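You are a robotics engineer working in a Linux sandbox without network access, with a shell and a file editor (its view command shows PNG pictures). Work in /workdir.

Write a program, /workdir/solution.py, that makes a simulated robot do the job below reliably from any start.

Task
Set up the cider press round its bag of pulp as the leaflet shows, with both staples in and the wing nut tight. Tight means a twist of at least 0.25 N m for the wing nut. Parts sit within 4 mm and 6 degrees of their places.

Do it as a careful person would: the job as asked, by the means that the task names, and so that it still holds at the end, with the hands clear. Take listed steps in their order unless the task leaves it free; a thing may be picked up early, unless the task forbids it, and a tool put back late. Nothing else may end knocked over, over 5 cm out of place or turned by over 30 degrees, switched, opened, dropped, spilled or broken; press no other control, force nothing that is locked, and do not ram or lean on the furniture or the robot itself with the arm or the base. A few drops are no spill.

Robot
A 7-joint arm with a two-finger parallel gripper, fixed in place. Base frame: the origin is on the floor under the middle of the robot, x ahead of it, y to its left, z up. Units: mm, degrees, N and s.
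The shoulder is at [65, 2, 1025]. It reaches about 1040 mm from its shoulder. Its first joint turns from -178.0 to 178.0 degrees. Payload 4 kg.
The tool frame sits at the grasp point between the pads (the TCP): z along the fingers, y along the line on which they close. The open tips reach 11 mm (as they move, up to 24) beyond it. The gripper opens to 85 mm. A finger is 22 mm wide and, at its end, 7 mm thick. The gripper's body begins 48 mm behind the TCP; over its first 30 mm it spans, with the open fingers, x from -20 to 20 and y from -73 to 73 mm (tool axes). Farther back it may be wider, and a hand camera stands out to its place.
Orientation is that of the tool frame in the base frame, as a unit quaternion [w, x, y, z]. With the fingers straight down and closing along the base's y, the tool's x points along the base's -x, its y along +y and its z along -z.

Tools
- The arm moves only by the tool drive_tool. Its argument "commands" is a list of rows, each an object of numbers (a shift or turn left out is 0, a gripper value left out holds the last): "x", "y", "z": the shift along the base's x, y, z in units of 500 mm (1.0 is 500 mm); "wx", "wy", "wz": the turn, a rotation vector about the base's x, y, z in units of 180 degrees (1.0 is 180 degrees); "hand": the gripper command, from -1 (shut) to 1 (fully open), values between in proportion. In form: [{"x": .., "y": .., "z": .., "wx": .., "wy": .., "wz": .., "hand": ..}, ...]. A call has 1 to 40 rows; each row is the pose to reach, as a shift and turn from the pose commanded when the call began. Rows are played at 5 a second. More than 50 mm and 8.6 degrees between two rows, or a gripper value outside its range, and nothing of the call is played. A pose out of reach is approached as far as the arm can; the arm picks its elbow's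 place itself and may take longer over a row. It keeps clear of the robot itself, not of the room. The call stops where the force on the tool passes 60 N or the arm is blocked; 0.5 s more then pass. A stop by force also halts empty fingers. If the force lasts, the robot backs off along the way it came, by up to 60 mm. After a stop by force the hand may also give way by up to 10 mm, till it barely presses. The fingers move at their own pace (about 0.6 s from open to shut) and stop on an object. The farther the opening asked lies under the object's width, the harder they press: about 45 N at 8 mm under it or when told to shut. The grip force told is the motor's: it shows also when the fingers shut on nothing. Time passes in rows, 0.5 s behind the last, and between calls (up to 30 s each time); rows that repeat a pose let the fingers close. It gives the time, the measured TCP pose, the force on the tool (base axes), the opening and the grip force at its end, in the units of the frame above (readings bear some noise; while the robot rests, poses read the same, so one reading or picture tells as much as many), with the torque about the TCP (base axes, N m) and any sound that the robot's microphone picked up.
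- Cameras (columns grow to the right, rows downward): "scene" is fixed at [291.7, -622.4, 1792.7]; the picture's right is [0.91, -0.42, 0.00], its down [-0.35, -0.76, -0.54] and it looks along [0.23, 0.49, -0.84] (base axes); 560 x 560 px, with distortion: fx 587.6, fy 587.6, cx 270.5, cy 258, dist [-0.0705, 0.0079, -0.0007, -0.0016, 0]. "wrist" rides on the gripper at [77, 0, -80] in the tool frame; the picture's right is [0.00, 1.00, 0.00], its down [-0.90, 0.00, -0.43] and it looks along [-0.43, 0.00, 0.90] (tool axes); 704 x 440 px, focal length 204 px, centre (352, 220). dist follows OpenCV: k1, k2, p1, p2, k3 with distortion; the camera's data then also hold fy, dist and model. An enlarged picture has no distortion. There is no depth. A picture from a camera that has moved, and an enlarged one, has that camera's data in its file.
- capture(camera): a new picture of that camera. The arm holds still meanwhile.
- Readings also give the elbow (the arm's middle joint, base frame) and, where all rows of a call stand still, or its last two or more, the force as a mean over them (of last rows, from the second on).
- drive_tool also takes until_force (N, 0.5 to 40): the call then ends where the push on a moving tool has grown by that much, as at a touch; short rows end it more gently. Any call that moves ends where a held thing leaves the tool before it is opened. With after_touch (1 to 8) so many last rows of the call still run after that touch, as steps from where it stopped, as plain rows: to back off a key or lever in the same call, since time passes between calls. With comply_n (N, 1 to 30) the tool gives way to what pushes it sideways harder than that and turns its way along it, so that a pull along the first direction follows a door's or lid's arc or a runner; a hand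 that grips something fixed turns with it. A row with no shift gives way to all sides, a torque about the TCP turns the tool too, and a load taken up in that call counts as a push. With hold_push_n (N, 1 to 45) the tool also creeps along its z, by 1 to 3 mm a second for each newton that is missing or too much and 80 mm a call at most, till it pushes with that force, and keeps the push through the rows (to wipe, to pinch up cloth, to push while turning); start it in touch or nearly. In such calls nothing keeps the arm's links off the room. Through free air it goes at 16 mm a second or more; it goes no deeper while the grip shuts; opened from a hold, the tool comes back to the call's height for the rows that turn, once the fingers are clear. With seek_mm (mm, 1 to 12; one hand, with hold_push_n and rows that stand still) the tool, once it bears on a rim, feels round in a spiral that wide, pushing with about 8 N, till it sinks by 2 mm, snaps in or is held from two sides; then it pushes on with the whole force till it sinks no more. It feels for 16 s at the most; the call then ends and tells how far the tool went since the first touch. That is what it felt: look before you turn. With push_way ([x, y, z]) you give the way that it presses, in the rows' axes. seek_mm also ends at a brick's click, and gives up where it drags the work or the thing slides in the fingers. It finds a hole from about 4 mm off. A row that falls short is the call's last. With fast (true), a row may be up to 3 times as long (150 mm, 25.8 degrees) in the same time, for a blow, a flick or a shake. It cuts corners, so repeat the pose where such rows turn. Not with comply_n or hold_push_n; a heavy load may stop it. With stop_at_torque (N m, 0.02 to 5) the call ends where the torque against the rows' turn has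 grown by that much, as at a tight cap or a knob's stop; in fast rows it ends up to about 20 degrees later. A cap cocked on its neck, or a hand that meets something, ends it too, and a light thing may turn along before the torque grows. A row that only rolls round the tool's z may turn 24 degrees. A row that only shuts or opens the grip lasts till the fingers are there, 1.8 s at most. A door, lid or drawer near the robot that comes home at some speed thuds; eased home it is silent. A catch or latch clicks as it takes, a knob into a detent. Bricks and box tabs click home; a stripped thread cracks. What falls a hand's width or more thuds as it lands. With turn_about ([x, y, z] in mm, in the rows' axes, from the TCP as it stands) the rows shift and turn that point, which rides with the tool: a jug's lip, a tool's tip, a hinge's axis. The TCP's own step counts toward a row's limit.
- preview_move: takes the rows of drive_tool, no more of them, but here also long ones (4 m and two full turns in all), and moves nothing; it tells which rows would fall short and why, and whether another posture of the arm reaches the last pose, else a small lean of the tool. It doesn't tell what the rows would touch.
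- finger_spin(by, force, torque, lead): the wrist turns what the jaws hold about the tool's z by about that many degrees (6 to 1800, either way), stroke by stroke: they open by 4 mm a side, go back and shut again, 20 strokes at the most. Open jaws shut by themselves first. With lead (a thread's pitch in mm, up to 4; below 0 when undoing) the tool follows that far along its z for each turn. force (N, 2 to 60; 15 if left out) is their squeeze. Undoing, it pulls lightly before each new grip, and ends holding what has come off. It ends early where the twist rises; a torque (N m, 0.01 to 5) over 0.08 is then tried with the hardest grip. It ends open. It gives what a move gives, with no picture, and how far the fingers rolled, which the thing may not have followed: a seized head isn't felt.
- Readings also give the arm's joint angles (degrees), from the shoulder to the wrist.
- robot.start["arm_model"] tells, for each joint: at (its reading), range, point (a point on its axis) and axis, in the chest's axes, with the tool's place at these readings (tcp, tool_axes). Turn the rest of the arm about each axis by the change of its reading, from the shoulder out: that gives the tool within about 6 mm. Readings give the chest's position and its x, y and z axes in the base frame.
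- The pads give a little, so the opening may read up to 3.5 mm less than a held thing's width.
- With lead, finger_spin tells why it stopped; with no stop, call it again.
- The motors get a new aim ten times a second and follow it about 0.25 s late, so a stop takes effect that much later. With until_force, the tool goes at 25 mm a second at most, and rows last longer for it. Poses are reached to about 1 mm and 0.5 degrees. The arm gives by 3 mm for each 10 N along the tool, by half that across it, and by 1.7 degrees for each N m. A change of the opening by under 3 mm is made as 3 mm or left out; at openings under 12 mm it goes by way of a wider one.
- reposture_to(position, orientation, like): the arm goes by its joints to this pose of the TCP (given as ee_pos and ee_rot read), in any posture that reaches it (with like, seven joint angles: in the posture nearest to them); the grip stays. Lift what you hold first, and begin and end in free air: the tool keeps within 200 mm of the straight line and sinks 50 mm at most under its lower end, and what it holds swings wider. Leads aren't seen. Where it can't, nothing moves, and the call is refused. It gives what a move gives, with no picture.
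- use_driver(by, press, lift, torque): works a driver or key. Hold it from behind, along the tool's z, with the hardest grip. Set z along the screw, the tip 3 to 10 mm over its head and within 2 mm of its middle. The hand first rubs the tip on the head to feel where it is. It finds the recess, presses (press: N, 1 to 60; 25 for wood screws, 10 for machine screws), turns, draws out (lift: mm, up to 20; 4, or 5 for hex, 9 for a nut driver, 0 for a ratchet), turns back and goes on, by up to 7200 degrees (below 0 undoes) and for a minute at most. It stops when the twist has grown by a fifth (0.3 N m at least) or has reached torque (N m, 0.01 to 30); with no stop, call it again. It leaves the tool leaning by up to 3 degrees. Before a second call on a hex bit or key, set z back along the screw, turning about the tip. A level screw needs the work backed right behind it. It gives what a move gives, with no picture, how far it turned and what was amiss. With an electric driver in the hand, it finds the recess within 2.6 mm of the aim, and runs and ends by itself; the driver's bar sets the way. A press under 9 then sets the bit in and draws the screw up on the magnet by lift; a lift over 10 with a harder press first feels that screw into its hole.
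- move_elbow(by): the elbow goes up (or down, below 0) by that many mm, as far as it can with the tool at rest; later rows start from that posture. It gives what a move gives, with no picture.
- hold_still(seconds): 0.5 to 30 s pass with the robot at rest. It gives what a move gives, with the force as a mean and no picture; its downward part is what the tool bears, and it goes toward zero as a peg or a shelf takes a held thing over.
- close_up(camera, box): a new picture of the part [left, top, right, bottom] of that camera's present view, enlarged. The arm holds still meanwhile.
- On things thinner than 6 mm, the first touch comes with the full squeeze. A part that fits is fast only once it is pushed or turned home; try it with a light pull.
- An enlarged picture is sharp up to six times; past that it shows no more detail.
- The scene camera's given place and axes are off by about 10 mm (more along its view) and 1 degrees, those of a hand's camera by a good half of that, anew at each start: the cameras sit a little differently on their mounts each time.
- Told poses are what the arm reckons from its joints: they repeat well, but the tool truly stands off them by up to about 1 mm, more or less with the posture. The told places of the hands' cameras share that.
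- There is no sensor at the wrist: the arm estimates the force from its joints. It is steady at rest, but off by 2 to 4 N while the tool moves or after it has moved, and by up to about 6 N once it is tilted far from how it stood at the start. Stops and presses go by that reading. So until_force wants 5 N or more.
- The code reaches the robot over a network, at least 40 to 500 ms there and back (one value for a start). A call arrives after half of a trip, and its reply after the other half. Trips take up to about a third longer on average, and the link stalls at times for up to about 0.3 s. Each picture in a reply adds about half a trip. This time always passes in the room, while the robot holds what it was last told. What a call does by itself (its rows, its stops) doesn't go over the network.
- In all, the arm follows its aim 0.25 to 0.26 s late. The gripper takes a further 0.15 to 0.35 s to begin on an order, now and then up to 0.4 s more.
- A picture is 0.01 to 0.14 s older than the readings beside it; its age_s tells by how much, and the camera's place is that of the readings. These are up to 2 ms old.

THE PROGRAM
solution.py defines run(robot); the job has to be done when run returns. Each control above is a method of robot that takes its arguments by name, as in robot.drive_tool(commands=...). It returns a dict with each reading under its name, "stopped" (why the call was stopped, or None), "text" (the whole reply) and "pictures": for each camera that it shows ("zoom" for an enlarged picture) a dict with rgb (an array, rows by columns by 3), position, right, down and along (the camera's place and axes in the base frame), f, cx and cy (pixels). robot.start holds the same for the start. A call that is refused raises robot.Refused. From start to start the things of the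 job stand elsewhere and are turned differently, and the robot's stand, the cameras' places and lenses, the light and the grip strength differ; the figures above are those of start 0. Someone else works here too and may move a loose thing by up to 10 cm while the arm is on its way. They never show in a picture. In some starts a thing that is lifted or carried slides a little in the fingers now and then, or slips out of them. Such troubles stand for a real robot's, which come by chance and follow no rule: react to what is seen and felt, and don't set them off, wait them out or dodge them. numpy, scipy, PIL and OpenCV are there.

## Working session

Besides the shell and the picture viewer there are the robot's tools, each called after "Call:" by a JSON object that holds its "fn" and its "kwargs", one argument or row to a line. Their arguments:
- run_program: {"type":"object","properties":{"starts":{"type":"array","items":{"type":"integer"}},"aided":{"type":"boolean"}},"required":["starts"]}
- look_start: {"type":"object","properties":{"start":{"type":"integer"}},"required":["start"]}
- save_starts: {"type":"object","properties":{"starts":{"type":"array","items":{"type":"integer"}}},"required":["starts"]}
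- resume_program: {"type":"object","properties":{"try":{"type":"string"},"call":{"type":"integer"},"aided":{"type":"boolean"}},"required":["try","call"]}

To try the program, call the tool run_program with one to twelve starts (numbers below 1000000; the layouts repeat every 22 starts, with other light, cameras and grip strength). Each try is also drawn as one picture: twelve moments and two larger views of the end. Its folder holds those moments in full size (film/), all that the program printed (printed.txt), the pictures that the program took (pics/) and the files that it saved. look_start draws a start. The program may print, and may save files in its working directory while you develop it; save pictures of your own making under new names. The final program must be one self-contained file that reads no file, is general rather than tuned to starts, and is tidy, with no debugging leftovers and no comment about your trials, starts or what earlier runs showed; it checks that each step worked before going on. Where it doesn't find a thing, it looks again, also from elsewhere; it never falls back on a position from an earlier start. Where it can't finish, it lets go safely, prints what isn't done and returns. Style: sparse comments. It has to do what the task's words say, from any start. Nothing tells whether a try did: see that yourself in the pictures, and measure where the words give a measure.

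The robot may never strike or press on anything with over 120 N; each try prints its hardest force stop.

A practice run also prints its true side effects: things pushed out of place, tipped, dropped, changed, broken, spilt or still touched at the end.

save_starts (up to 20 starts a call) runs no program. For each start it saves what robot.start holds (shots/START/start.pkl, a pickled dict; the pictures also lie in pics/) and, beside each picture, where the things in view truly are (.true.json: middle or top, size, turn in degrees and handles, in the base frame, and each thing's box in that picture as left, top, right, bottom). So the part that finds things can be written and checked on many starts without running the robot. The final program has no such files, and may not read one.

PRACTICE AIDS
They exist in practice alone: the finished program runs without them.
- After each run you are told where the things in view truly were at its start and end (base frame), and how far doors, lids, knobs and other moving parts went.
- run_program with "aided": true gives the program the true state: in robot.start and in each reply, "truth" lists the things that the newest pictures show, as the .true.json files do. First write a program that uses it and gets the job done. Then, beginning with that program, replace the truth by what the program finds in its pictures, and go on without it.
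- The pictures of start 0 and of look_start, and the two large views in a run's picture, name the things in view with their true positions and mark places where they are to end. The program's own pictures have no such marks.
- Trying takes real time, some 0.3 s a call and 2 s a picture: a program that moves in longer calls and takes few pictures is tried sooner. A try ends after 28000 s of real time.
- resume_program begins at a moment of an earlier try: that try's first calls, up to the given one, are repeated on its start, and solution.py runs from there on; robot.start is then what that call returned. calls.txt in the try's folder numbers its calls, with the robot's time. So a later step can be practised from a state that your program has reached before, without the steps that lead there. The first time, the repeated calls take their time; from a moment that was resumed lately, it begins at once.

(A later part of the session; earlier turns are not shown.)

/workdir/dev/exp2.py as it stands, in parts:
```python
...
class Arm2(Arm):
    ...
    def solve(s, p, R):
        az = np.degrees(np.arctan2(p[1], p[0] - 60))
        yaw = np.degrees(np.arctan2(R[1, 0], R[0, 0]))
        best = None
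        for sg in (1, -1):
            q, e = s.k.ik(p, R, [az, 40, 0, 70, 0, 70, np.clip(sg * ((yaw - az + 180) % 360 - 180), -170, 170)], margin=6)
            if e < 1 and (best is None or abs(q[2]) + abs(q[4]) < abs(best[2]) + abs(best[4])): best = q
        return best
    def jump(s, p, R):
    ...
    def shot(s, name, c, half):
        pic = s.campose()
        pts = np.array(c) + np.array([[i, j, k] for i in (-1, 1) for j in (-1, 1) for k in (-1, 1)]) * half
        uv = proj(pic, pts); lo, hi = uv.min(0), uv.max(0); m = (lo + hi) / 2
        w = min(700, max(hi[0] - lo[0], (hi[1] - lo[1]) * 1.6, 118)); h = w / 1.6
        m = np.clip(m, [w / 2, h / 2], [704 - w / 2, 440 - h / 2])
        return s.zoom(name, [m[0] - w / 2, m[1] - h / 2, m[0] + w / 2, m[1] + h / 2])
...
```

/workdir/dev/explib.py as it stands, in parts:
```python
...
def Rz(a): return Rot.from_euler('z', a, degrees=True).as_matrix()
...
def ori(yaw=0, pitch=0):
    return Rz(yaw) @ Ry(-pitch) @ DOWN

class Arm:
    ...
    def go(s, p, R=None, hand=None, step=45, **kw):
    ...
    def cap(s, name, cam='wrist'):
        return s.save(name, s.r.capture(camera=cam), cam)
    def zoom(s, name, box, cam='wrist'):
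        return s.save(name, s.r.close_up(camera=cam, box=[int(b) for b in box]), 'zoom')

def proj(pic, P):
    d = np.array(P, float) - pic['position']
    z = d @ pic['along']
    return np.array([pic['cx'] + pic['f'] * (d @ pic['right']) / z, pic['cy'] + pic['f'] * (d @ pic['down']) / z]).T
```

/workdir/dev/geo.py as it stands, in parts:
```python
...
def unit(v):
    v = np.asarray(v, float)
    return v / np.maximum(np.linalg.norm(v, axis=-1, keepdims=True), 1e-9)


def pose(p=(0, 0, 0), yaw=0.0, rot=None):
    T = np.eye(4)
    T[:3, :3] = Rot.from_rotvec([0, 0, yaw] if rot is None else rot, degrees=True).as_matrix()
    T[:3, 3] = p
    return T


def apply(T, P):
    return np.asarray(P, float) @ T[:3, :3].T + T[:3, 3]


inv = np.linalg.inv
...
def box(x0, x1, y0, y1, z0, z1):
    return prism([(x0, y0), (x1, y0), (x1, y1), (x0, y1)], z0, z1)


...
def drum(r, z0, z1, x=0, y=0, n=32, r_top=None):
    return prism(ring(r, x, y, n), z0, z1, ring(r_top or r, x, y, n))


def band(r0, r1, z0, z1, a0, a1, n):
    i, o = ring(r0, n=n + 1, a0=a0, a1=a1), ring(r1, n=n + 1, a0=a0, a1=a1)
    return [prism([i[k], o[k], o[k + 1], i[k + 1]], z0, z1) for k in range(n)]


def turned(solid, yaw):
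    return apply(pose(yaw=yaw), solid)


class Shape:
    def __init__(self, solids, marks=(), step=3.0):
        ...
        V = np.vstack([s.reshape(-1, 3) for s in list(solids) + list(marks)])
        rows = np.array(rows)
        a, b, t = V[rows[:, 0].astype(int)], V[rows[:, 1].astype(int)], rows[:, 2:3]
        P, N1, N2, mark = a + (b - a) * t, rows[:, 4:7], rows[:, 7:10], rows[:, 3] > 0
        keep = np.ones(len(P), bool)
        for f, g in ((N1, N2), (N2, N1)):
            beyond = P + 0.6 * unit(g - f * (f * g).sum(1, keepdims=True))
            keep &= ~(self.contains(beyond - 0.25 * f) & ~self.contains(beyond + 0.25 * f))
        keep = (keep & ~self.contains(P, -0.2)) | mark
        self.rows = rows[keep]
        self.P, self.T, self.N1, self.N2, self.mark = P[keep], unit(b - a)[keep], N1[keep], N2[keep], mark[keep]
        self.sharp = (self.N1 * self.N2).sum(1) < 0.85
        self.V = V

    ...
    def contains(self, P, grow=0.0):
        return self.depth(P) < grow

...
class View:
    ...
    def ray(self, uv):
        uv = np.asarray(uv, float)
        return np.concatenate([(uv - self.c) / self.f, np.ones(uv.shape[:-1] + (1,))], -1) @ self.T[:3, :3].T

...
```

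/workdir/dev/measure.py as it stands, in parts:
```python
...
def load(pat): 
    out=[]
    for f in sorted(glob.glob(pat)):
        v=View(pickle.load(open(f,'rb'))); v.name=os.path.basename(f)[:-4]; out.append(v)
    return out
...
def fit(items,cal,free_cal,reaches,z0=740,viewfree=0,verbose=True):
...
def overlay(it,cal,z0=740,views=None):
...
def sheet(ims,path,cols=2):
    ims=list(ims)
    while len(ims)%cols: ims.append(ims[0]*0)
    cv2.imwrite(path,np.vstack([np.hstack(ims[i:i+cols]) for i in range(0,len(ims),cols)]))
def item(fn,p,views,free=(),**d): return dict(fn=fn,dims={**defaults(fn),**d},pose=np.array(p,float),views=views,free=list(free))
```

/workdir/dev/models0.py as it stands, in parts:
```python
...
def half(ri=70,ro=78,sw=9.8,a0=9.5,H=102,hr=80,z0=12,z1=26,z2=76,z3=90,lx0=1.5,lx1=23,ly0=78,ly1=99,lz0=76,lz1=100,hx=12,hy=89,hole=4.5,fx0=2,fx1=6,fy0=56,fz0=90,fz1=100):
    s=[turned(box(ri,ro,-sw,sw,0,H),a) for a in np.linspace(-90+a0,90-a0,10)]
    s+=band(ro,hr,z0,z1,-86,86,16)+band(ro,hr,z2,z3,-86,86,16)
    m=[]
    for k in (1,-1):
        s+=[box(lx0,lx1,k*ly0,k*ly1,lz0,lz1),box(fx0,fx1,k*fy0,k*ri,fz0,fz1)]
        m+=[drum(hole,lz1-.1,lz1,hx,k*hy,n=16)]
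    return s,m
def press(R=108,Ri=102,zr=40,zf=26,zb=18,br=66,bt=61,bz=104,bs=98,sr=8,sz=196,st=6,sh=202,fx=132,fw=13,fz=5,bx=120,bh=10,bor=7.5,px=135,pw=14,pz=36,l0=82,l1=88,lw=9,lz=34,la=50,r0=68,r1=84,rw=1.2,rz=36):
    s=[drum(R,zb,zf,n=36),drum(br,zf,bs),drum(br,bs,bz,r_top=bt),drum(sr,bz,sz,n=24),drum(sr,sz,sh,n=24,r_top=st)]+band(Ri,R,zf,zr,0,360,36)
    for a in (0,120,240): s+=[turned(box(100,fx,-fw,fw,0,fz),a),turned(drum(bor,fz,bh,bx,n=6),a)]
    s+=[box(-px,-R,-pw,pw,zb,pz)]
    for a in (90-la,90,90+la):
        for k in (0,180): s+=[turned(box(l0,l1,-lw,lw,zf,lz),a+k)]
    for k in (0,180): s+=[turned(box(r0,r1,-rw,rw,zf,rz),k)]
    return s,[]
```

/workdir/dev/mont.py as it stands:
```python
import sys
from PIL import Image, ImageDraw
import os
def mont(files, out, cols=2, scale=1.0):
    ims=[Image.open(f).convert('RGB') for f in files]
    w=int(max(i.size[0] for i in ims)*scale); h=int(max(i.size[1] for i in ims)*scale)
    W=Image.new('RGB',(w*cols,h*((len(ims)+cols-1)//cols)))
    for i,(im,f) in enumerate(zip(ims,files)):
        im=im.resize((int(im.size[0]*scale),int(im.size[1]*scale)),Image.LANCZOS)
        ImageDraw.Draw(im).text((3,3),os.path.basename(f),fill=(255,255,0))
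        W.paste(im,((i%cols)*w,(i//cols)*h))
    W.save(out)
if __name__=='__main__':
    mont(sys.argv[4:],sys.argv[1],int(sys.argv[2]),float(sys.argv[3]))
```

View /tmp/a.png

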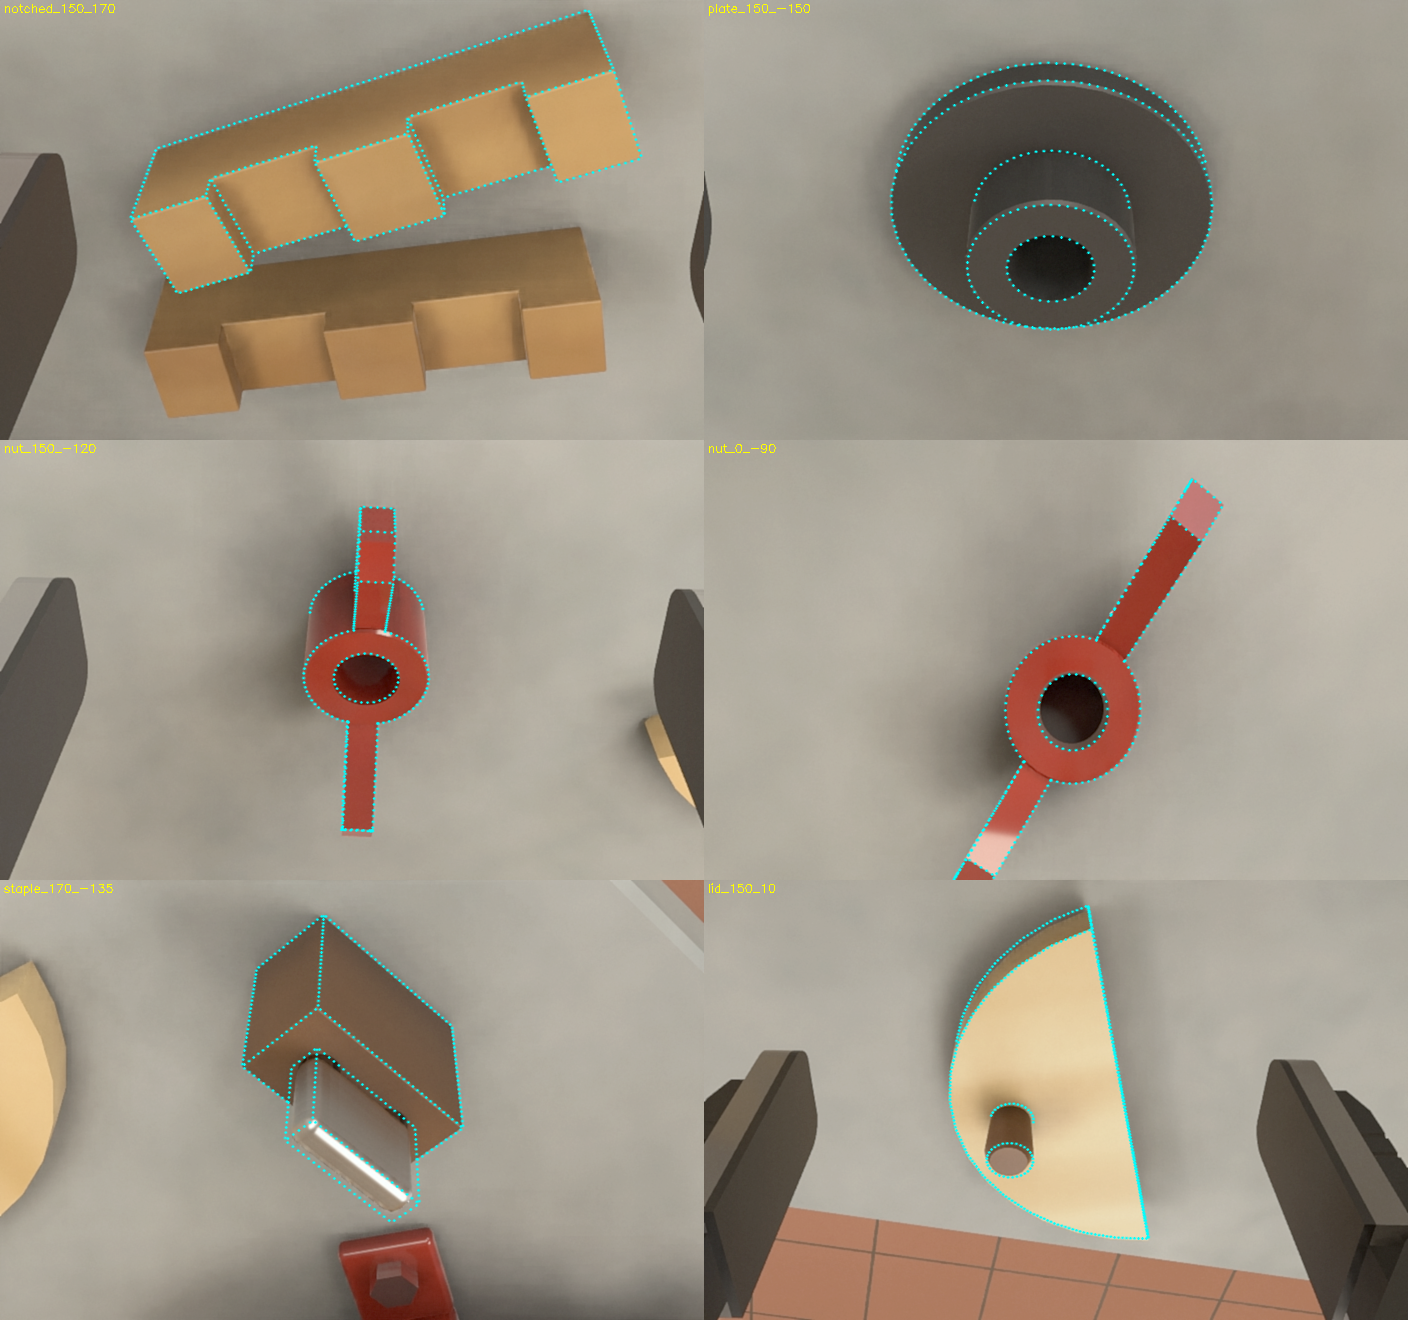

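```bash
cd /workdir/dev && cat > m2.py <<'EOF'
from measure import *
D='../runs/007_start7/'
cal,_=pickle.load(open('/tmp/m1.pkl','rb'))
pv={v.name:v for v in load(D+'press*.pkl')+load(D+'half*.pkl')}
for v in pv.values(): v.T=v.told@pose(cal[:3],rot=cal[3:6])
def tri(obs):
    A=np.zeros((3,3));b=np.zeros(3)
    for n,uv in obs:
        v=pv[n]; d=unit(v.ray(uv)); Q=np.eye(3)-np.outer(d,d); A+=Q; b+=Q@v.T[:3,3]
    return np.linalg.solve(A,b)
print('spindle top',tri([('press_0_0',(363,298)),('press_0_90',(346,287)),('press_250_120',(333,380))]))
print('spindle foot',tri([('press_250_60',(360,229)),('press_250_120',(335,224))]))
print('bolt +120',tri([('press_250_60',(248,82)),('press_250_120',(340,16))]))
print('lug',tri([('press_250_60',(311,79)),('press_250_120',(392,76))]),tri([('press_250_60',(401,76)),('press_250_120',(434,139))]))
print('rib',tri([('press_250_120',(260,109)),('press_0_90',(215,266))]))
T=pose([585-38.5*np.cos(np.radians(82)),214-38.5*np.sin(np.radians(82)),740],82)
print('hole',apply(inv(T),tri([('half_0_-90',(685,203)),('half_0_90',(69,319)),('half_190_60',(186,399)),('half_190_210',(421,126))])))
print('fin tip',apply(inv(T),tri([('half_0_-90',(572,155)),('half_0_90',(184,357)),('half_190_-90',(577,250))])))
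print('rivet',apply(inv(T),tri([('half_190_60',(388,188)),('half_190_120',(426,214))])),apply(inv(T),tri([('half_190_60',(382,107)),('half_190_120',(418,131))])))
EOF
python3 m2.py
```

```text
spindle top [516.32  -0.06 960.46]
spindle foot [514.73   0.48 861.21]
bolt +120 [455.32 103.79 753.98]
lug [515.51  87.95 775.38] [582.75  54.33 776.61]
rib [431.14   4.61 784.44]
hole [  9.35  89.3  101.86]
fin tip [  3.02  53.83 102.69]
rivet [ 58.09 -22.19  57.9 ] [ 59.73 -22.32  -9.65]
```

```bash
cd /workdir/dev && cat > m3.py <<'EOF'
from measure import *
D='../runs/007_start7/'
cal,_=pickle.load(open('/tmp/m1.pkl','rb'))
h=item(M.half,[585-39.5*np.cos(np.radians(82)),214-39.5*np.sin(np.radians(82)),82],load(D+'half*.pkl'),lz1=102,lz0=80,fz1=102,fy0=54,lx0=1,lx1=21,z0=10,z1=22,z2=78,z3=90)
p=item(M.press,[517,0,0],load(D+'press*.pkl'),bz=121,bs=114,sz=214,sh=220,zf=30,zr=44,zb=22,lz=37,rz=44,l0=84,l1=90,la=48,bh=13,bx=121,fx=134,pz=40)
items=[h,p]
fit(items,cal,False,[5,4,3])
h['free']=[k for k in h['dims'] if k not in ('H',)]; p['free']=list(p['dims'])
fit(items,cal,False,[5,5,4,4,3,3,2,2])
fit(items,cal,True,[2,1.5,1.5,1,1,1],viewfree=30)
pickle.dump((cal,[{k:it[k] for k in ('dims','pose')} for it in items]),open('/tmp/m3.pkl','wb'))
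oh,op=overlay(h,cal),overlay(p,cal)
sheet([oh[0],oh[3],oh[6],op[2],op[4],op[7]],'/tmp/a.png')
for v in h['views']+p['views']: print(v.name,v.off)
EOF
time python3 m3.py
```

```text
cal [-0.73 -3.76 -8.88 -0.23 -0.33 -0.8  -0.  ] half:0.81/0.28 press:1.15/0.29
  half [580.14 174.73  81.95] 
  press [516.54  -0.18  -0.11] 
cal [-0.73 -3.76 -8.88 -0.23 -0.33 -0.8  -0.  ] half:0.50/0.32 press:0.37/0.52
  half [580.32 173.88  81.79] ri=70.22, ro=78.75, sw=9.67, a0=10.18, hr=80.83, z0=5.24, z1=17.61, z2=79.51, z3=95.66, lx0=2.16, lx1=19.80, ly0=77.95, ly1=98.77, lz0=80.62, lz1=101.91, hx=10.92, hy=90.09, hole=3.77, fx0=2.52, fx1=6.82, fy0=56.26, fz0=93.54, fz1=101.78
  press [515.18  -0.96  -0.22] R=108.48, Ri=103.70, zr=46.04, zf=26.85, zb=26.32, br=64.98, bt=63.42, bz=120.58, bs=111.58, sr=7.40, sz=214.00, st=7.14, sh=220.57, fx=131.42, fw=13.68, fz=3.90, bx=120.00, bh=11.36, bor=7.23, px=134.44, pw=13.54, pz=37.58, l0=84.36, l1=90.06, lw=8.15, lz=41.06, la=50.02, r0=65.35, r1=85.39, rw=0.94, rz=39.13
cal [-0.74 -3.4  -9.27 -0.15 -0.31 -0.86  0.  ] half:0.36/0.26 press:0.28/0.49
  half [580.34 173.86  81.88] ri=70.29, ro=78.84, sw=9.56, a0=10.03, hr=80.98, z0=4.61, z1=17.42, z2=79.56, z3=96.03, lx0=2.16, lx1=19.87, ly0=78.03, ly1=98.84, lz0=80.79, lz1=102.10, hx=10.99, hy=90.16, hole=3.79, fx0=2.63, fx1=6.88, fy0=56.34, fz0=93.74, fz1=102.09
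  press [515.19  -0.89  -0.17] R=108.60, Ri=103.83, zr=46.05, zf=26.86, zb=26.74, br=63.86, bt=63.91, bz=119.51, bs=111.58, sr=6.46, sz=214.00, st=7.25, sh=221.10, fx=131.52, fw=13.64, fz=4.33, bx=120.06, bh=11.13, bor=7.26, px=134.48, pw=13.78, pz=36.56, l0=84.81, l1=90.22, lw=8.15, lz=41.15, la=50.01, r0=65.75, r1=85.53, rw=1.27, rz=39.85
half_0_-90 [ 0.05  0.04 -0.16]
half_0_0 [ 0.1  -0.21  0.03]
half_0_90 [-0.01  0.08 -0.14]
half_190_-90 [ 0.05 -0.02  0.34]
half_190_120 [-0.37 -0.08  0.04]
half_190_210 [0.05 0.03 0.23]
half_190_60 [ 0.14  0.15 -0.26]
press_0_-90 [-0.01  0.25 -0.25]
press_0_0 [-0.29  0.02 -0.14]
press_0_90 [-0.04 -0.05  0.03]
press_250_-120 [0.28 0.22 0.51]
press_250_-60 [-0.07 -0.18  0.2 ]
press_250_0 [ 0.19 -0.26 -0.21]
press_250_120 [-0.21  0.04 -0.14]
press_250_60 [ 0.16 -0.04 -0.08]
real	0m8.545s
user	0m16.308s
sys	0m0.280s
```

View /tmp/a.png

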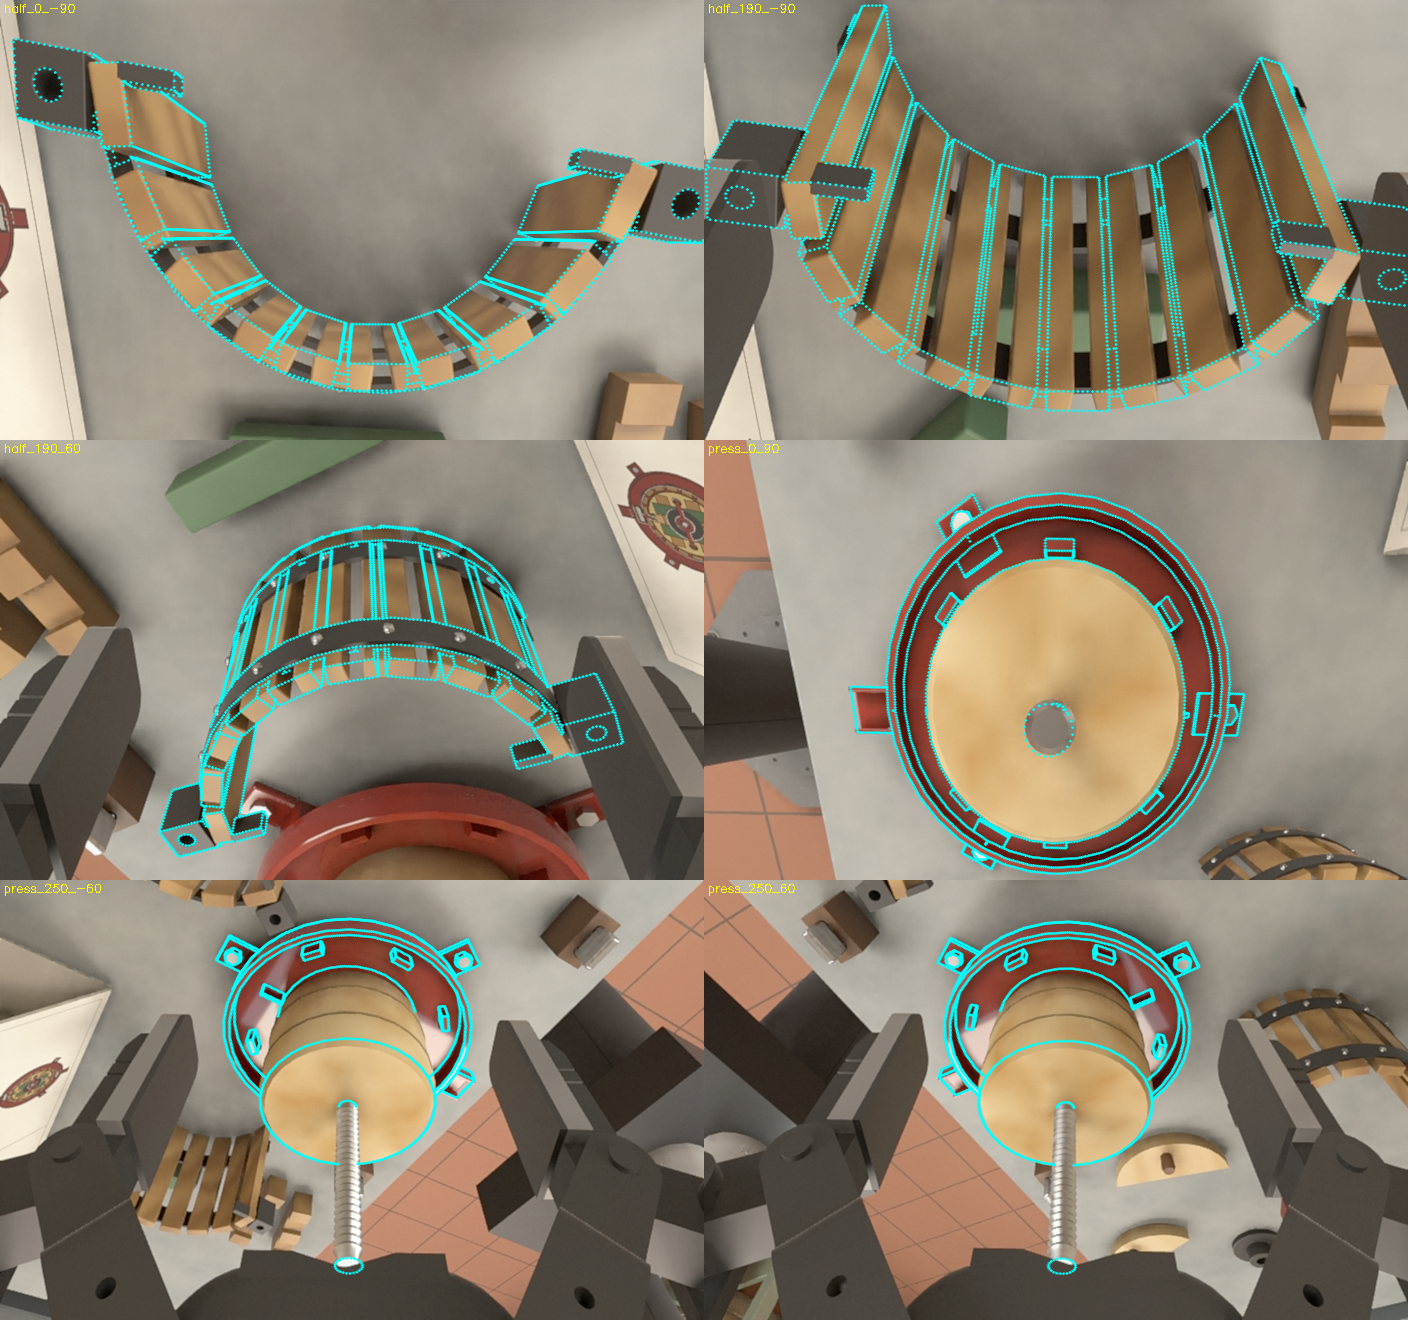

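```bash
cd /workdir/dev && python3 - <<'EOF'
s=open('geo.py').read()
s=s.replace("keep = (keep & ~self.contains(P, -0.2)) | mark","keep = ((keep | ((N1 * N2).sum(1) > 0.85)) & ~self.contains(P, -0.2)) | mark")
open('geo.py','w').write(s)
s=open('models0.py').read()
s=s.replace("np.linspace(-90+a0,90-a0,10)","np.linspace(-90+a0,90-a0,9)").replace("box(100,fx,","box(108,fx,")
open('models0.py','w').write(s)
EOF
cd .. && cat dev/explib.py dev/kin.py dev/exp2.py > solution.py
cat >> solution.py <<'EOF'
def run(robot):
    a = Arm2(robot)
    a.jump([500, 0, 1100], ori(180))
    c = np.array([565., 0, 740])
    def view(name, tcp, R, targets):
        if a.jump(tcp, R):
            for k, (t, h) in enumerate(targets): a.shot(f'{name}{k}', c + t, np.array(h))
    view('sideA', c + [-120, 120, 150], ori(-40, 20), [([-80, 0, 35], [15] * 3), ([-56, 66, 35], [15] * 3), ([0, 87, 35], [15] * 3), ([0, 0, 80], [50] * 3)])
    a.jump(c + [-140, 140, 300], ori(-40, 0))
    view('sideB', c + [-130, 130, 250], ori(-40, 40), [([0, 0, 205], [12] * 3), ([0, 0, 160], [45] * 3)])
    a.jump(c + [-140, 140, 330], ori(-40, 0))
    a.jump(c + [-140, 0, 330], ori(180, 0))
    view('topA', c + [-170, 0, 170], ori(180, 0), [([-80, 0, 35], [15] * 3), ([-56, 66, 35], [15] * 3)])
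    a.jump(c + [-140, 0, 330], ori(180, 0))
    a.jump([350, 0, 1150], ori(180, 0))
    for h in (1, 0, -0.6, -1):
        a.go(a.p, hand=h); a.go(a.p, hand=h)
        print(h, a.last['finger_gap'])
        a.cap(f'grip{h}')
        a.zoom(f'gripz{h}', [212, 235, 492, 410])
        p = a.last['pictures']
    a.go(a.p, hand=1)
    sc = robot.start['pictures']['scene']
    for k, (yaw, h) in enumerate([(180, 1), (90, 1), (90, -0.5), (135, -0.5)]):
        a.jump([480, 150, 1100], ori(yaw, 0)); a.go(a.p, hand=h); a.go(a.p, hand=h)
        v = proj(sc, [480, 150, 1190])
        a.zoom(f'hand{k}', [max(0, v[0] - 130), max(0, v[1] - 130), v[0] + 130, max(0, v[1] - 130) + 260], 'scene')
EOF
```

```text
(no output)
```

Call:
{"fn": "run_program", "kwargs": {
  "starts": [18],
  "aided": true
}}

```text
start 18: the program ran to its end; ended at 68 s after 50 calls; force stops 0; side effects: none; picture: runs/008_start18/film.png
truly, at the start (base frame, mm): basket half middle [715.0, -150.0, 791.0], turned 90.0 degrees; locking staple middle [447.0, -180.0, 772.0], turned -90.0 degrees; half lid middle [481.0, -264.0, 757.0], turned -72.0 degrees; notched block middle [449.0, 444.0, 753.0], turned 177.0 degrees; plain block middle [625.0, 408.0, 752.0], turned 160.0 degrees; basket half middle [650.0, 156.0, 791.0], turned 75.0 degrees; locking staple middle [447.0, 180.0, 772.0], turned -90.0 degrees; half lid middle [657.0, -444.0, 757.0], turned -98.0 degrees; notched block middle [501.0, 243.0, 753.0], turned -87.0 degrees; plain block middle [742.0, 276.0, 752.0], turned 170.0 degrees; pressure plate middle [527.0, -397.0, 751.0], turned -157.0 degrees; wing nut middle [727.0, 60.0, 758.0], turned -177.0 degrees
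truly, at the end (base frame, mm): basket half middle [715.0, -150.0, 791.0], turned 90.0 degrees; locking staple middle [447.0, -180.0, 772.0], turned -90.0 degrees; half lid middle [481.0, -264.0, 757.0], turned -72.0 degrees; notched block middle [449.0, 444.0, 753.0], turned 177.0 degrees; plain block middle [625.0, 408.0, 752.0], turned 160.0 degrees; basket half middle [650.0, 156.0, 791.0], turned 75.0 degrees; locking staple middle [447.0, 180.0, 772.0], turned -90.0 degrees; half lid middle [657.0, -444.0, 757.0], turned -98.0 degrees; notched block middle [501.0, 243.0, 753.0], turned -87.0 degrees; plain block middle [742.0, 276.0, 752.0], turned 170.0 degrees; pressure plate middle [527.0, -397.0, 751.0], turned -157.0 degrees; wing nut middle [727.0, 60.0, 758.0], turned -177.0 degrees
1040.] [425.1, 139.8, 1039.8] None [ 20.  12.  -1.  94.   0.  74. 119.] [19.5, 12.1, -1.5, 94.0, 0.3, 73.8, 118.9] 15.7
jump [435. 130. 990.] [435.1, 130.5, 989.7] None [ 61.  14.  15. 117.  45.  56.  65.] [57.4, 14.2, 10.2, 116.8, 46.2, 57.4, 63.8] 19.2
jump [ 425.  140. 1070.] [425.2, 140.3, 1069.9] None [ 20.  11.  -1.  89.   0.  79. 119.] [21.7, 11.3, 0.8, 89.3, 0.1, 79.4, 119.2] 23.0
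jump [ 425.    0. 1070.] [424.8, -0.1, 1070.2] None [-1.  8. -1. 94.  0. 79.  0.] [-0.7, 7.7, -0.3, 93.7, -0.2, 78.5, 0.6] 29.8
jump [395.   0. 910.] [394.6, 0.1, 909.9] None [ -1.  14.  -1. 118.   0.  47.  -0.] [-0.9, 14.2, -0.6, 118.5, -0.1, 47.2, 0.6] 32.1
jump [ 425.    0. 1070.] [425.4, -0.1, 1070.8] None [-1.  8. -1. 94.  0. 79.  0.] [-0.6, 7.8, -0.3, 93.5, 0.0, 78.8, 0.3] 34.7
jump [ 350.    0. 1150.] [349.2, 0.3, 1150.3] None [-1. -3. -1. 91. -0. 93.  0.] [-0.8, -3.4, -0.4, 90.7, -0.1, 92.7, 0.5] 36.2
go [ 350.    0. 1150.] [349.6, -0.0, 1149.6] None [] 37.1
go [ 350.    0. 1150.] [349.6, -0.0, 1149.6] None [] 38.1
1 85.0
go [ 350.    0. 1150.] [349.6, -0.0, 1149.6] None [] 39.8
go [ 350.    0. 1150.] [349.6, -0.0, 1149.6] None [] 40.7
0 42.7
go [ 350.    0. 1150.] [349.6, -0.0, 1149.6] None [] 42.4
go [ 350.    0. 1150.] [349.6, -0.0, 1149.6] None [] 43.4
-0.6 16.8
go [ 350.    0. 1150.] [349.6, -0.0, 1149.6] None [] 45.0
go [ 350.    0. 1150.] [349.6, -0.0, 1149.6] None [] 46.0
-1 0.0
go [ 350.    0. 1150.] [349.6, -0.0, 1149.6] None [] 48.0
jump [ 480.  150. 1100.] [480.2, 150.5, 1100.4] None [ 19.  18.  -0.  74.   0.  87. -20.] [18.2, 18.5, -1.9, 74.1, 0.6, 87.6, -19.9] 49.9
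go [ 480.  150. 1100.] [480.1, 150.0, 1100.7] None [] 50.9
go [ 480.  150. 1100.] [480.1, 150.0, 1100.6] None [] 51.9
jump [ 480.  150. 1100.] [479.7, 150.2, 1100.2] None [  19.   18.   -0.   74.    0.   87. -110.] [21.2, 18.1, 2.4, 74.7, -0.7, 87.1, -108.6] 57.3
go [ 480.  150. 1100.] [479.7, 150.2, 1100.2] None [] 58.2
go [ 480.  150. 1100.] [479.7, 150.2, 1100.2] None [] 59.2
jump [ 480.  150. 1100.] [479.7, 150.2, 1100.2] None [  19.   18.   -0.   74.    0.   87. -110.] [21.1, 18.1, 2.4, 74.7, -0.7, 87.1, -108.6] 60.1
go [ 480.  150. 1100.] [479.7, 150.2, 1100.2] None [] 61.9
go [ 480.  150. 1100.] [479.7, 150.2, 1100.2] None [] 62.9
jump [ 480.  150. 1100.] [480.1, 149.8, 1100.2] None [ 19.  18.  -0.  74.   0.  87. -65.] [18.0, 18.4, -2.1, 74.2, 0.6, 87.4, -65.0] 66.0
go [ 480.  150. 1100.] [480.0, 149.9, 1100.3] None [] 67.0
go [ 480.  150. 1100.] [480.0, 149.9, 1100.3] None [] 68.0
```

```bash
cd /workdir/runs/008_start18; python3 ../../dev/mont.py /tmp/a.png 3 0.67 sideA0.png sideA1.png sideA3.png sideB0.png sideB1.png topA0.png;  python3 ../../dev/mont.py /tmp/b.png 3 0.67 grip0.png grip-0.6.png grip-1.png hand0.png hand1.png hand2.png
```

```text
(no output)
```

View /tmp/a.png

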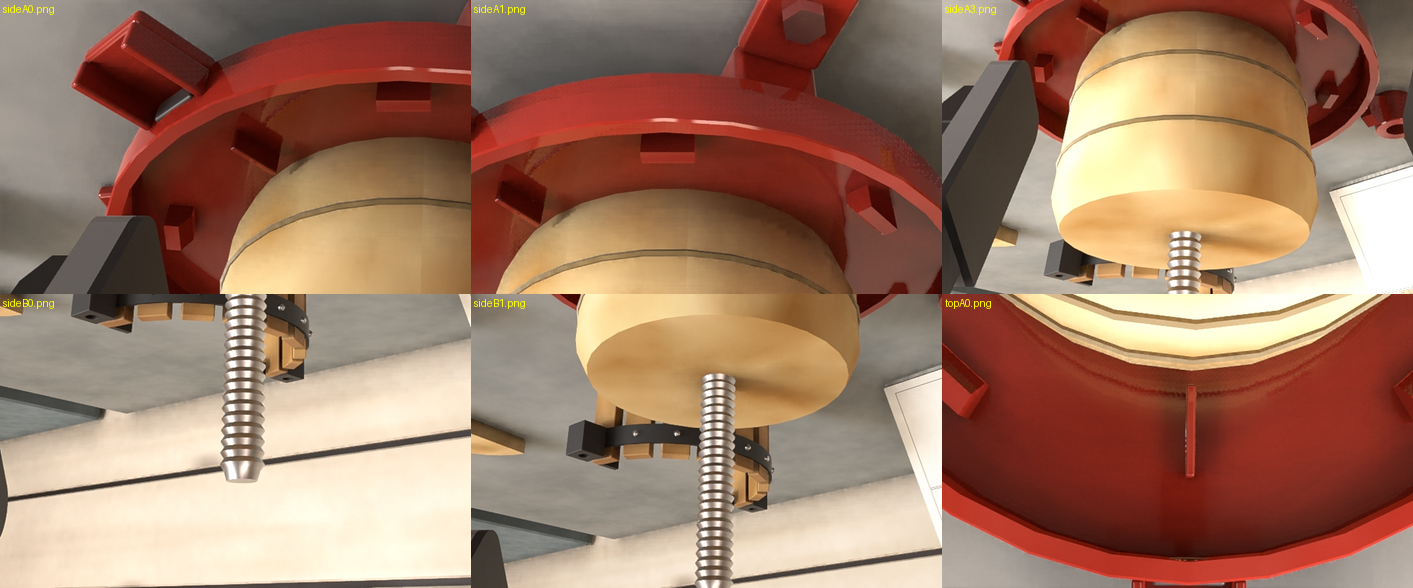

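View /tmp/b.png

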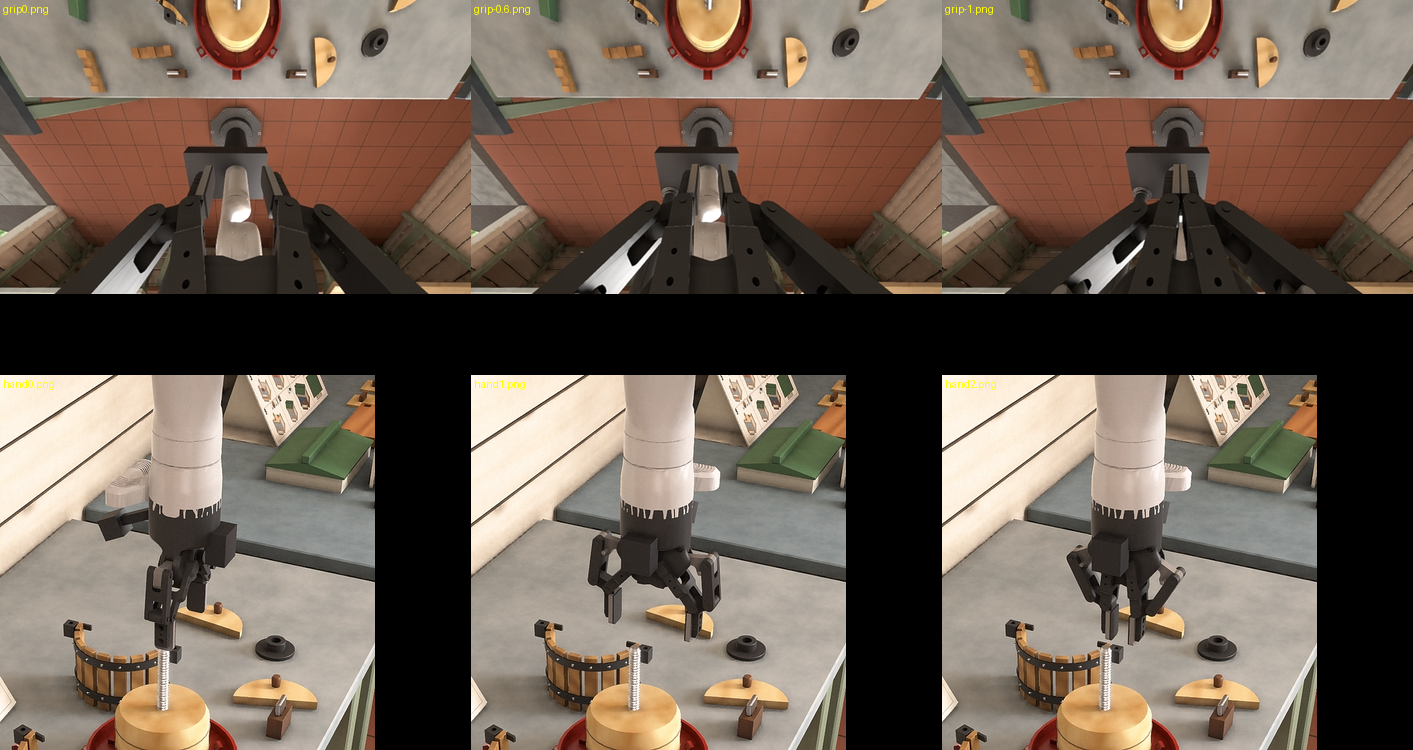

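```bash
cd /workdir/dev && cat >> models0.py <<'EOF'
def press(R=108.5,Ri=104,zr=46,zf=30,zb=24,br=64,bt=58,bz=120,bs=108,b0=58,bl=42,sr=7.5,sz=216,st=5.5,sh=221,fx=132,fw=13.6,fz=4.3,bx=120,bh=11,bor=7.3,px=134.5,pw=13.7,pz=37,l0=80,l1=90,l2=85,lw=8,lz=42,la=50,r0=66,r1=85.5,rw=1,rz=40):
    s=[drum(R,zb,zf,n=36),drum(b0,zf,bl,r_top=br),drum(br,bl,bs),drum(br,bs,bz,r_top=bt),drum(sr,bz,sz,n=24),drum(sr,sz,sh,n=24,r_top=st)]+band(Ri,R,zf,zr,0,360,36)
    for a in (0,120,240): s+=[turned(box(108,fx,-fw,fw,0,fz),a),turned(drum(bor,fz,bh,bx,n=6),a)]
    s+=[box(-px,-R,-pw,pw,zb,pz)]
    lug=box(l0,l1,-lw,lw,zf,lz); lug[1,[0,3],0]=l2
    for a in (90-la,90,90+la):
        for k in (0,180): s+=[turned(lug,a+k)]
    for k in (0,180): s+=[turned(box(r0,r1,-rw,rw,zf,rz),k)]
    return s,[]
EOF
cat > m3.py <<'EOF'
from measure import *
D='../runs/007_start7/'
cal,old=pickle.load(open('/tmp/m3.pkl','rb'))
h=item(M.half,old[0]['pose'],load(D+'half*.pkl'),**{**old[0]['dims'],'z0':12,'z1':26,'z2':80,'z3':94})
p=item(M.press,old[1]['pose'],load(D+'press*.pkl'))
items=[h,p]
h['free']=[k for k in h['dims'] if k not in ('H',)]; p['free']=list(p['dims'])
fit(items,cal,False,[3,3,2,2],verbose=False)
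fit(items,cal,True,[2,1.5,1.5,1,1,1],viewfree=30)
D='../runs/008_start18/'
p2=item(M.press,[565,0,0],load(D+'side*.pkl')+load(D+'top*.pkl'),**p['dims']); cal2=np.zeros(7)
fit([p2],cal2,True,[12,12,10,10,8,8,6,6,4,4,3,3,2,2])
p2['free']=['zf','zb','br','bt','bz','bs','b0','bl','sr','sz','st','sh','l0','l1','l2','lw','lz','r0','r1','rw','rz','Ri','pz']
fit([p2],cal2,True,[2,2,1.5,1.5,1,1,1],viewfree=30)
pickle.dump((cal,cal2,[{k:it[k] for k in ('dims','pose')} for it in items+[p2]]),open('/tmp/m4.pkl','wb'))
oh,op=overlay(h,cal),overlay(p2,cal2)
sheet([oh[3],oh[6],op[0],op[3],op[4],op[6]],'/tmp/a.png')
EOF
time python3 m3.py
```

```text
cal [-0.84 -3.35 -9.47 -0.14 -0.29 -0.86  0.  ] half:0.17/0.48 press:0.19/0.57
  half [580.33 173.77  81.91] ri=70.43, ro=78.91, sw=9.60, a0=10.03, hr=81.57, z0=18.31, z1=28.40, z2=80.38, z3=94.16, lx0=2.27, lx1=20.03, ly0=77.84, ly1=98.95, lz0=80.75, lz1=102.07, hx=11.12, hy=90.27, hole=3.79, fx0=2.74, fx1=7.01, fy0=56.42, fz0=93.73, fz1=102.07
  press [515.21  -0.86  -0.15] R=108.70, Ri=103.90, zr=46.04, zf=32.70, zb=27.16, br=63.77, bt=60.15, bz=122.55, bs=105.27, b0=62.36, bl=39.54, sr=7.94, sz=214.71, st=5.65, sh=220.41, fx=131.50, fw=13.60, fz=4.75, bx=120.10, bh=11.15, bor=7.24, px=134.51, pw=13.86, pz=36.23, l0=80.83, l1=90.27, l2=84.93, lw=8.15, lz=41.19, la=50.01, r0=66.64, r1=85.69, rw=1.26, rz=39.92
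cal [-2.19  0.12 -0.59 -0.14 -0.02 -0.16 -0.  ] press:0.19/0.65
  press [565.81   0.18  -0.01] 
cal [-2.07  0.41 -0.42 -0.07 -0.07 -0.03  0.  ] press:0.09/0.64
  press [565.87  -0.15  -0.11] zf=32.10, zb=26.50, br=64.14, bt=60.14, bz=122.21, bs=104.88, b0=62.22, bl=38.22, sr=7.70, sz=214.06, st=5.26, sh=219.87, l0=81.59, l1=90.12, l2=84.94, lw=8.03, lz=40.97, r0=68.06, r1=85.92, rw=1.03, rz=39.93, Ri=103.94, pz=36.86
real	0m10.399s
user	0m20.111s
sys	0m0.201s
```

View /tmp/a.png

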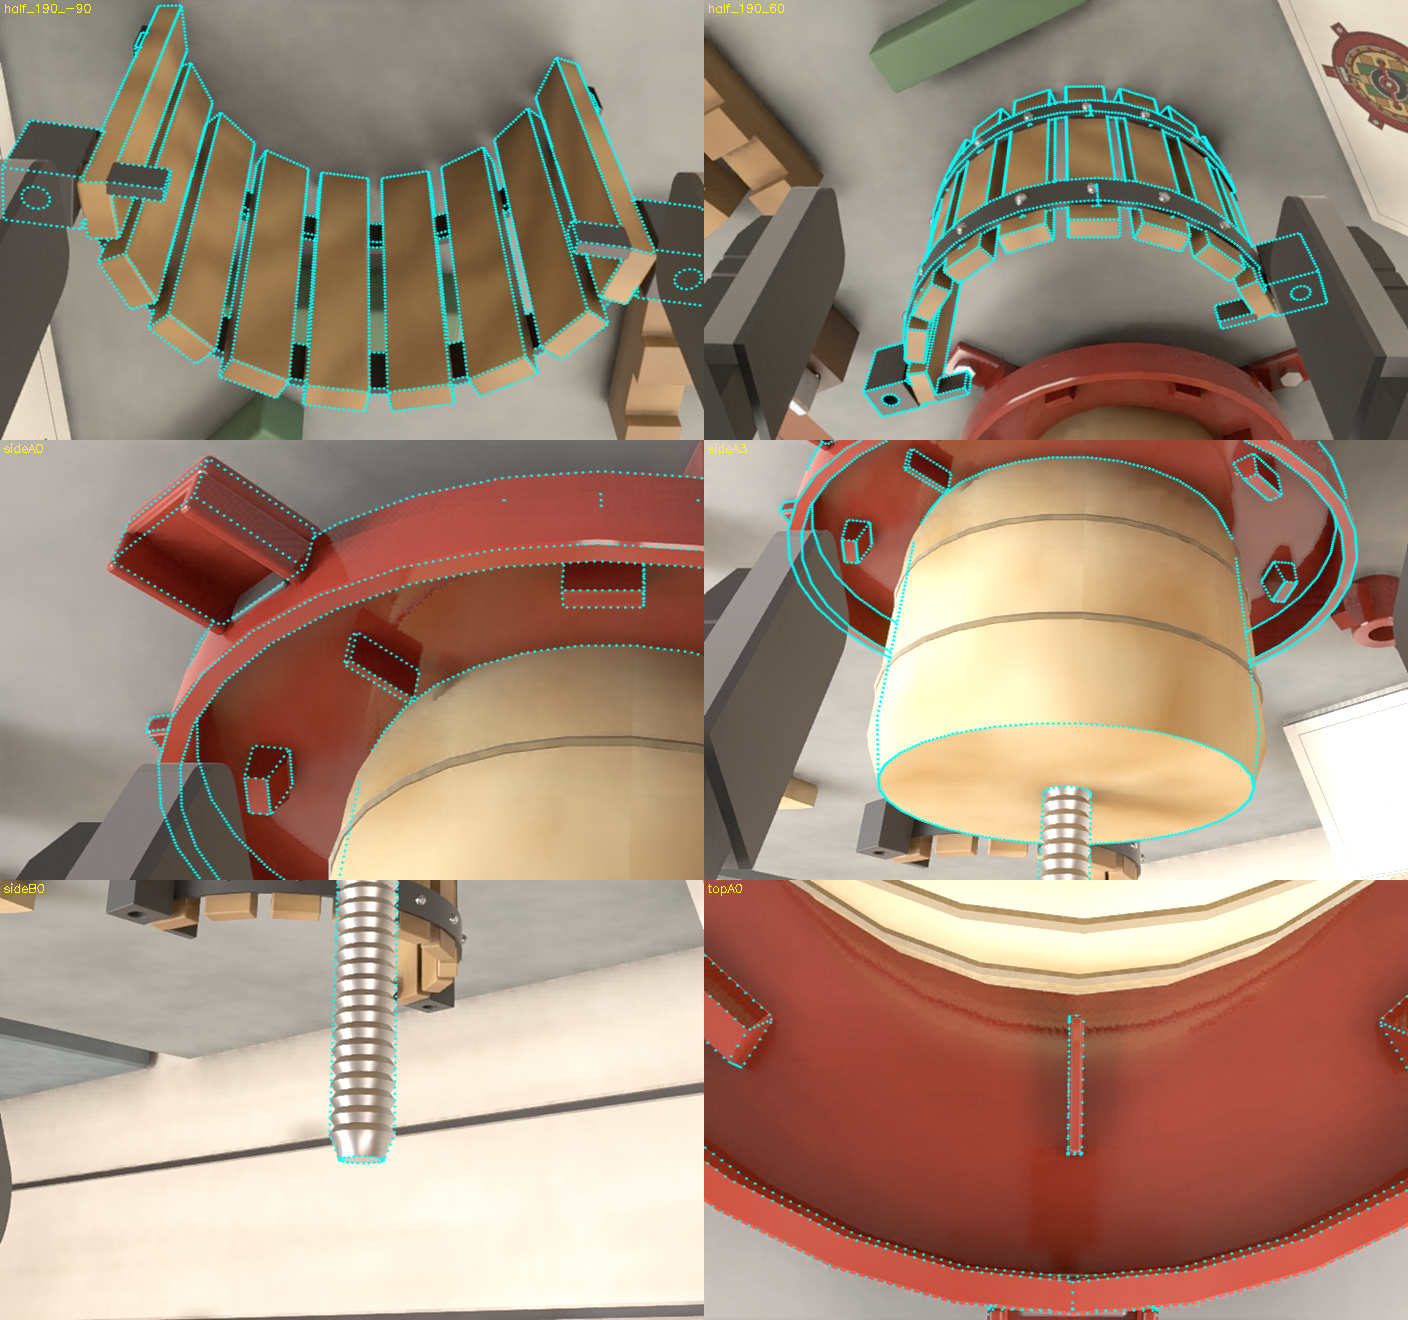

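```bash
cd /workdir/dev && cat > m5.py <<'EOF'
from measure import *
from explib import ori,quat2R,Rz
D='../runs/007_start7/'
C=dict(press=[520,0],half=[585,214],staple=[397,-180],lid=[408,-385],plate=[550,-466],nut=[630,-347],notched=[425,325],plain=[649,414])
Z=dict(press={0:1020,250:1000},half={0:960,190:940},staple={0:900,170:880},lid={0:860,150:840},plate={0:840,150:830},nut={0:850,150:840},notched={0:850,150:840},plain={0:850})
rows=[]
for f in sorted(glob.glob(D+'*_*.pkl')):
    n,rad,az=os.path.basename(f)[:-4].split('_'); rad=int(rad); az=int(az)
    pic=pickle.load(open(f,'rb')); v=View(pic)
    Tc=np.eye(4); Tc[:3,:3]=ori(az+180); Tc[:3,3]=np.array(C[n]+[Z[n][rad]])+Rz(az)@[rad-77,0,0]
    X=inv(Tc)@v.told
    rows.append(np.r_[X[:3,3],Rot.from_matrix(X[:3,:3]@np.array([[0,1,0],[-.9026,0,-.4305],[-.4305,0,.9026]])).as_rotvec(degrees=True)])
    if len(rows)<3: print(pic['ee_pos'],{k:v for k,v in pic.items() if k not in('rgb','truth')})
rows=np.array(rows); print('cam vs commanded',rows.mean(0),rows.std(0))
import re
d=[]
for l in open(D+'printed.txt'):
    m=re.match(r'jump \[(.*?)\] \[(.*?)\]',l)
    if m: d.append(np.array(eval(m[2]))-np.array(m[1].split(),float))
print('reading vs commanded',np.mean(d,0),np.std(d,0))
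cal,cal2,old=pickle.load(open('/tmp/m4.pkl','rb'))
_,o1=pickle.load(open('/tmp/m1.pkl','rb'))
for mode in ('told','cmd'):
    items=[item(M.half,old[0]['pose'],load(D+'half*.pkl'),**old[0]['dims']),item(M.press,old[1]['pose'],load(D+'press*.pkl'),**old[1]['dims']),item(M.lid,o1[6]['pose'],load(D+'lid*.pkl'),**o1[6]['dims']),item(M.holder,o1[5]['pose'],load(D+'staple*.pkl'),**o1[5]['dims'])]
    if mode=='cmd':
        for it in items:
            for v in it['views']:
                n,rad,az=v.name.split('_'); rad=int(rad); az=int(az)
                Tc=np.eye(4); Tc[:3,:3]=ori(az+180); Tc[:3,3]=np.array(C[n]+[Z[n][rad]])+Rz(az)@[rad-77,0,0]
                X=np.eye(4); X[:3,:3]=np.array([[0,1,0],[-.9026,0,-.4305],[-.4305,0,.9026]]).T; X[:3,3]=[77,0,-80]
                v.told=Tc@X
    c=cal.copy(); fit(items,c,True,[2,1.5,1,1,1,1],viewfree=3)
    print(mode,np.std([v.off for it in items for v in it['views']],0))
EOF
python3 m5.py
```

```text
None {'position': array([ 585.1,  214.7, 1040.8]), 'right': array([-1.  , -0.01, -0.  ]), 'down': array([-0.01,  0.9 ,  0.43]), 'along': array([-0.  ,  0.43, -0.9 ]), 'f': 628.7, 'cx': 352.0, 'cy': 538.5, 'age_s': 0.05, 'ee_pos': None, 'ee_rot': None}
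None {'position': array([ 584.9,  214.8, 1040.4]), 'right': array([ 0., -1., -0.]), 'down': array([-0.9 , -0.  ,  0.43]), 'along': array([-0.43, -0.  , -0.9 ]), 'f': 378.5, 'cx': 352.0, 'cy': 407.6, 'age_s': 0.046, 'ee_pos': None, 'ee_rot': None}
cam vs commanded [ 81.89  -3.34 -81.21   0.13  -0.13   1.67] [29.44 18.62  5.18  1.02  0.49 10.57]
reading vs commanded [5.49 4.58 1.02] [35.1  29.54  6.16]
cal [-0.86 -3.26 -9.27 -0.11 -0.3  -0.86 -0.  ] half:0.16/0.49 press:0.18/0.57 lid:0.08/0.70 holder:0.12/0.53
  half [580.36 173.79  81.91] 
  press [515.2   -0.82  -0.16] 
  lid [ 422.03 -421.18  112.13] 
  holder [ 396.77 -180.64   89.81] 
told [0.18 0.19 0.47]
cal [-1.38 -3.33 -9.67 -0.2  -0.17 -0.97  0.  ] half:0.23/0.42 press:0.21/0.54 lid:0.13/0.61 holder:0.09/0.59
  half [580.71 173.4   82.03] 
  press [515.62  -1.63  -0.18] 
  lid [ 422.01 -421.72  112.28] 
  holder [ 396.79 -181.17   89.94] 
cmd [0.45 0.38 0.54]
```

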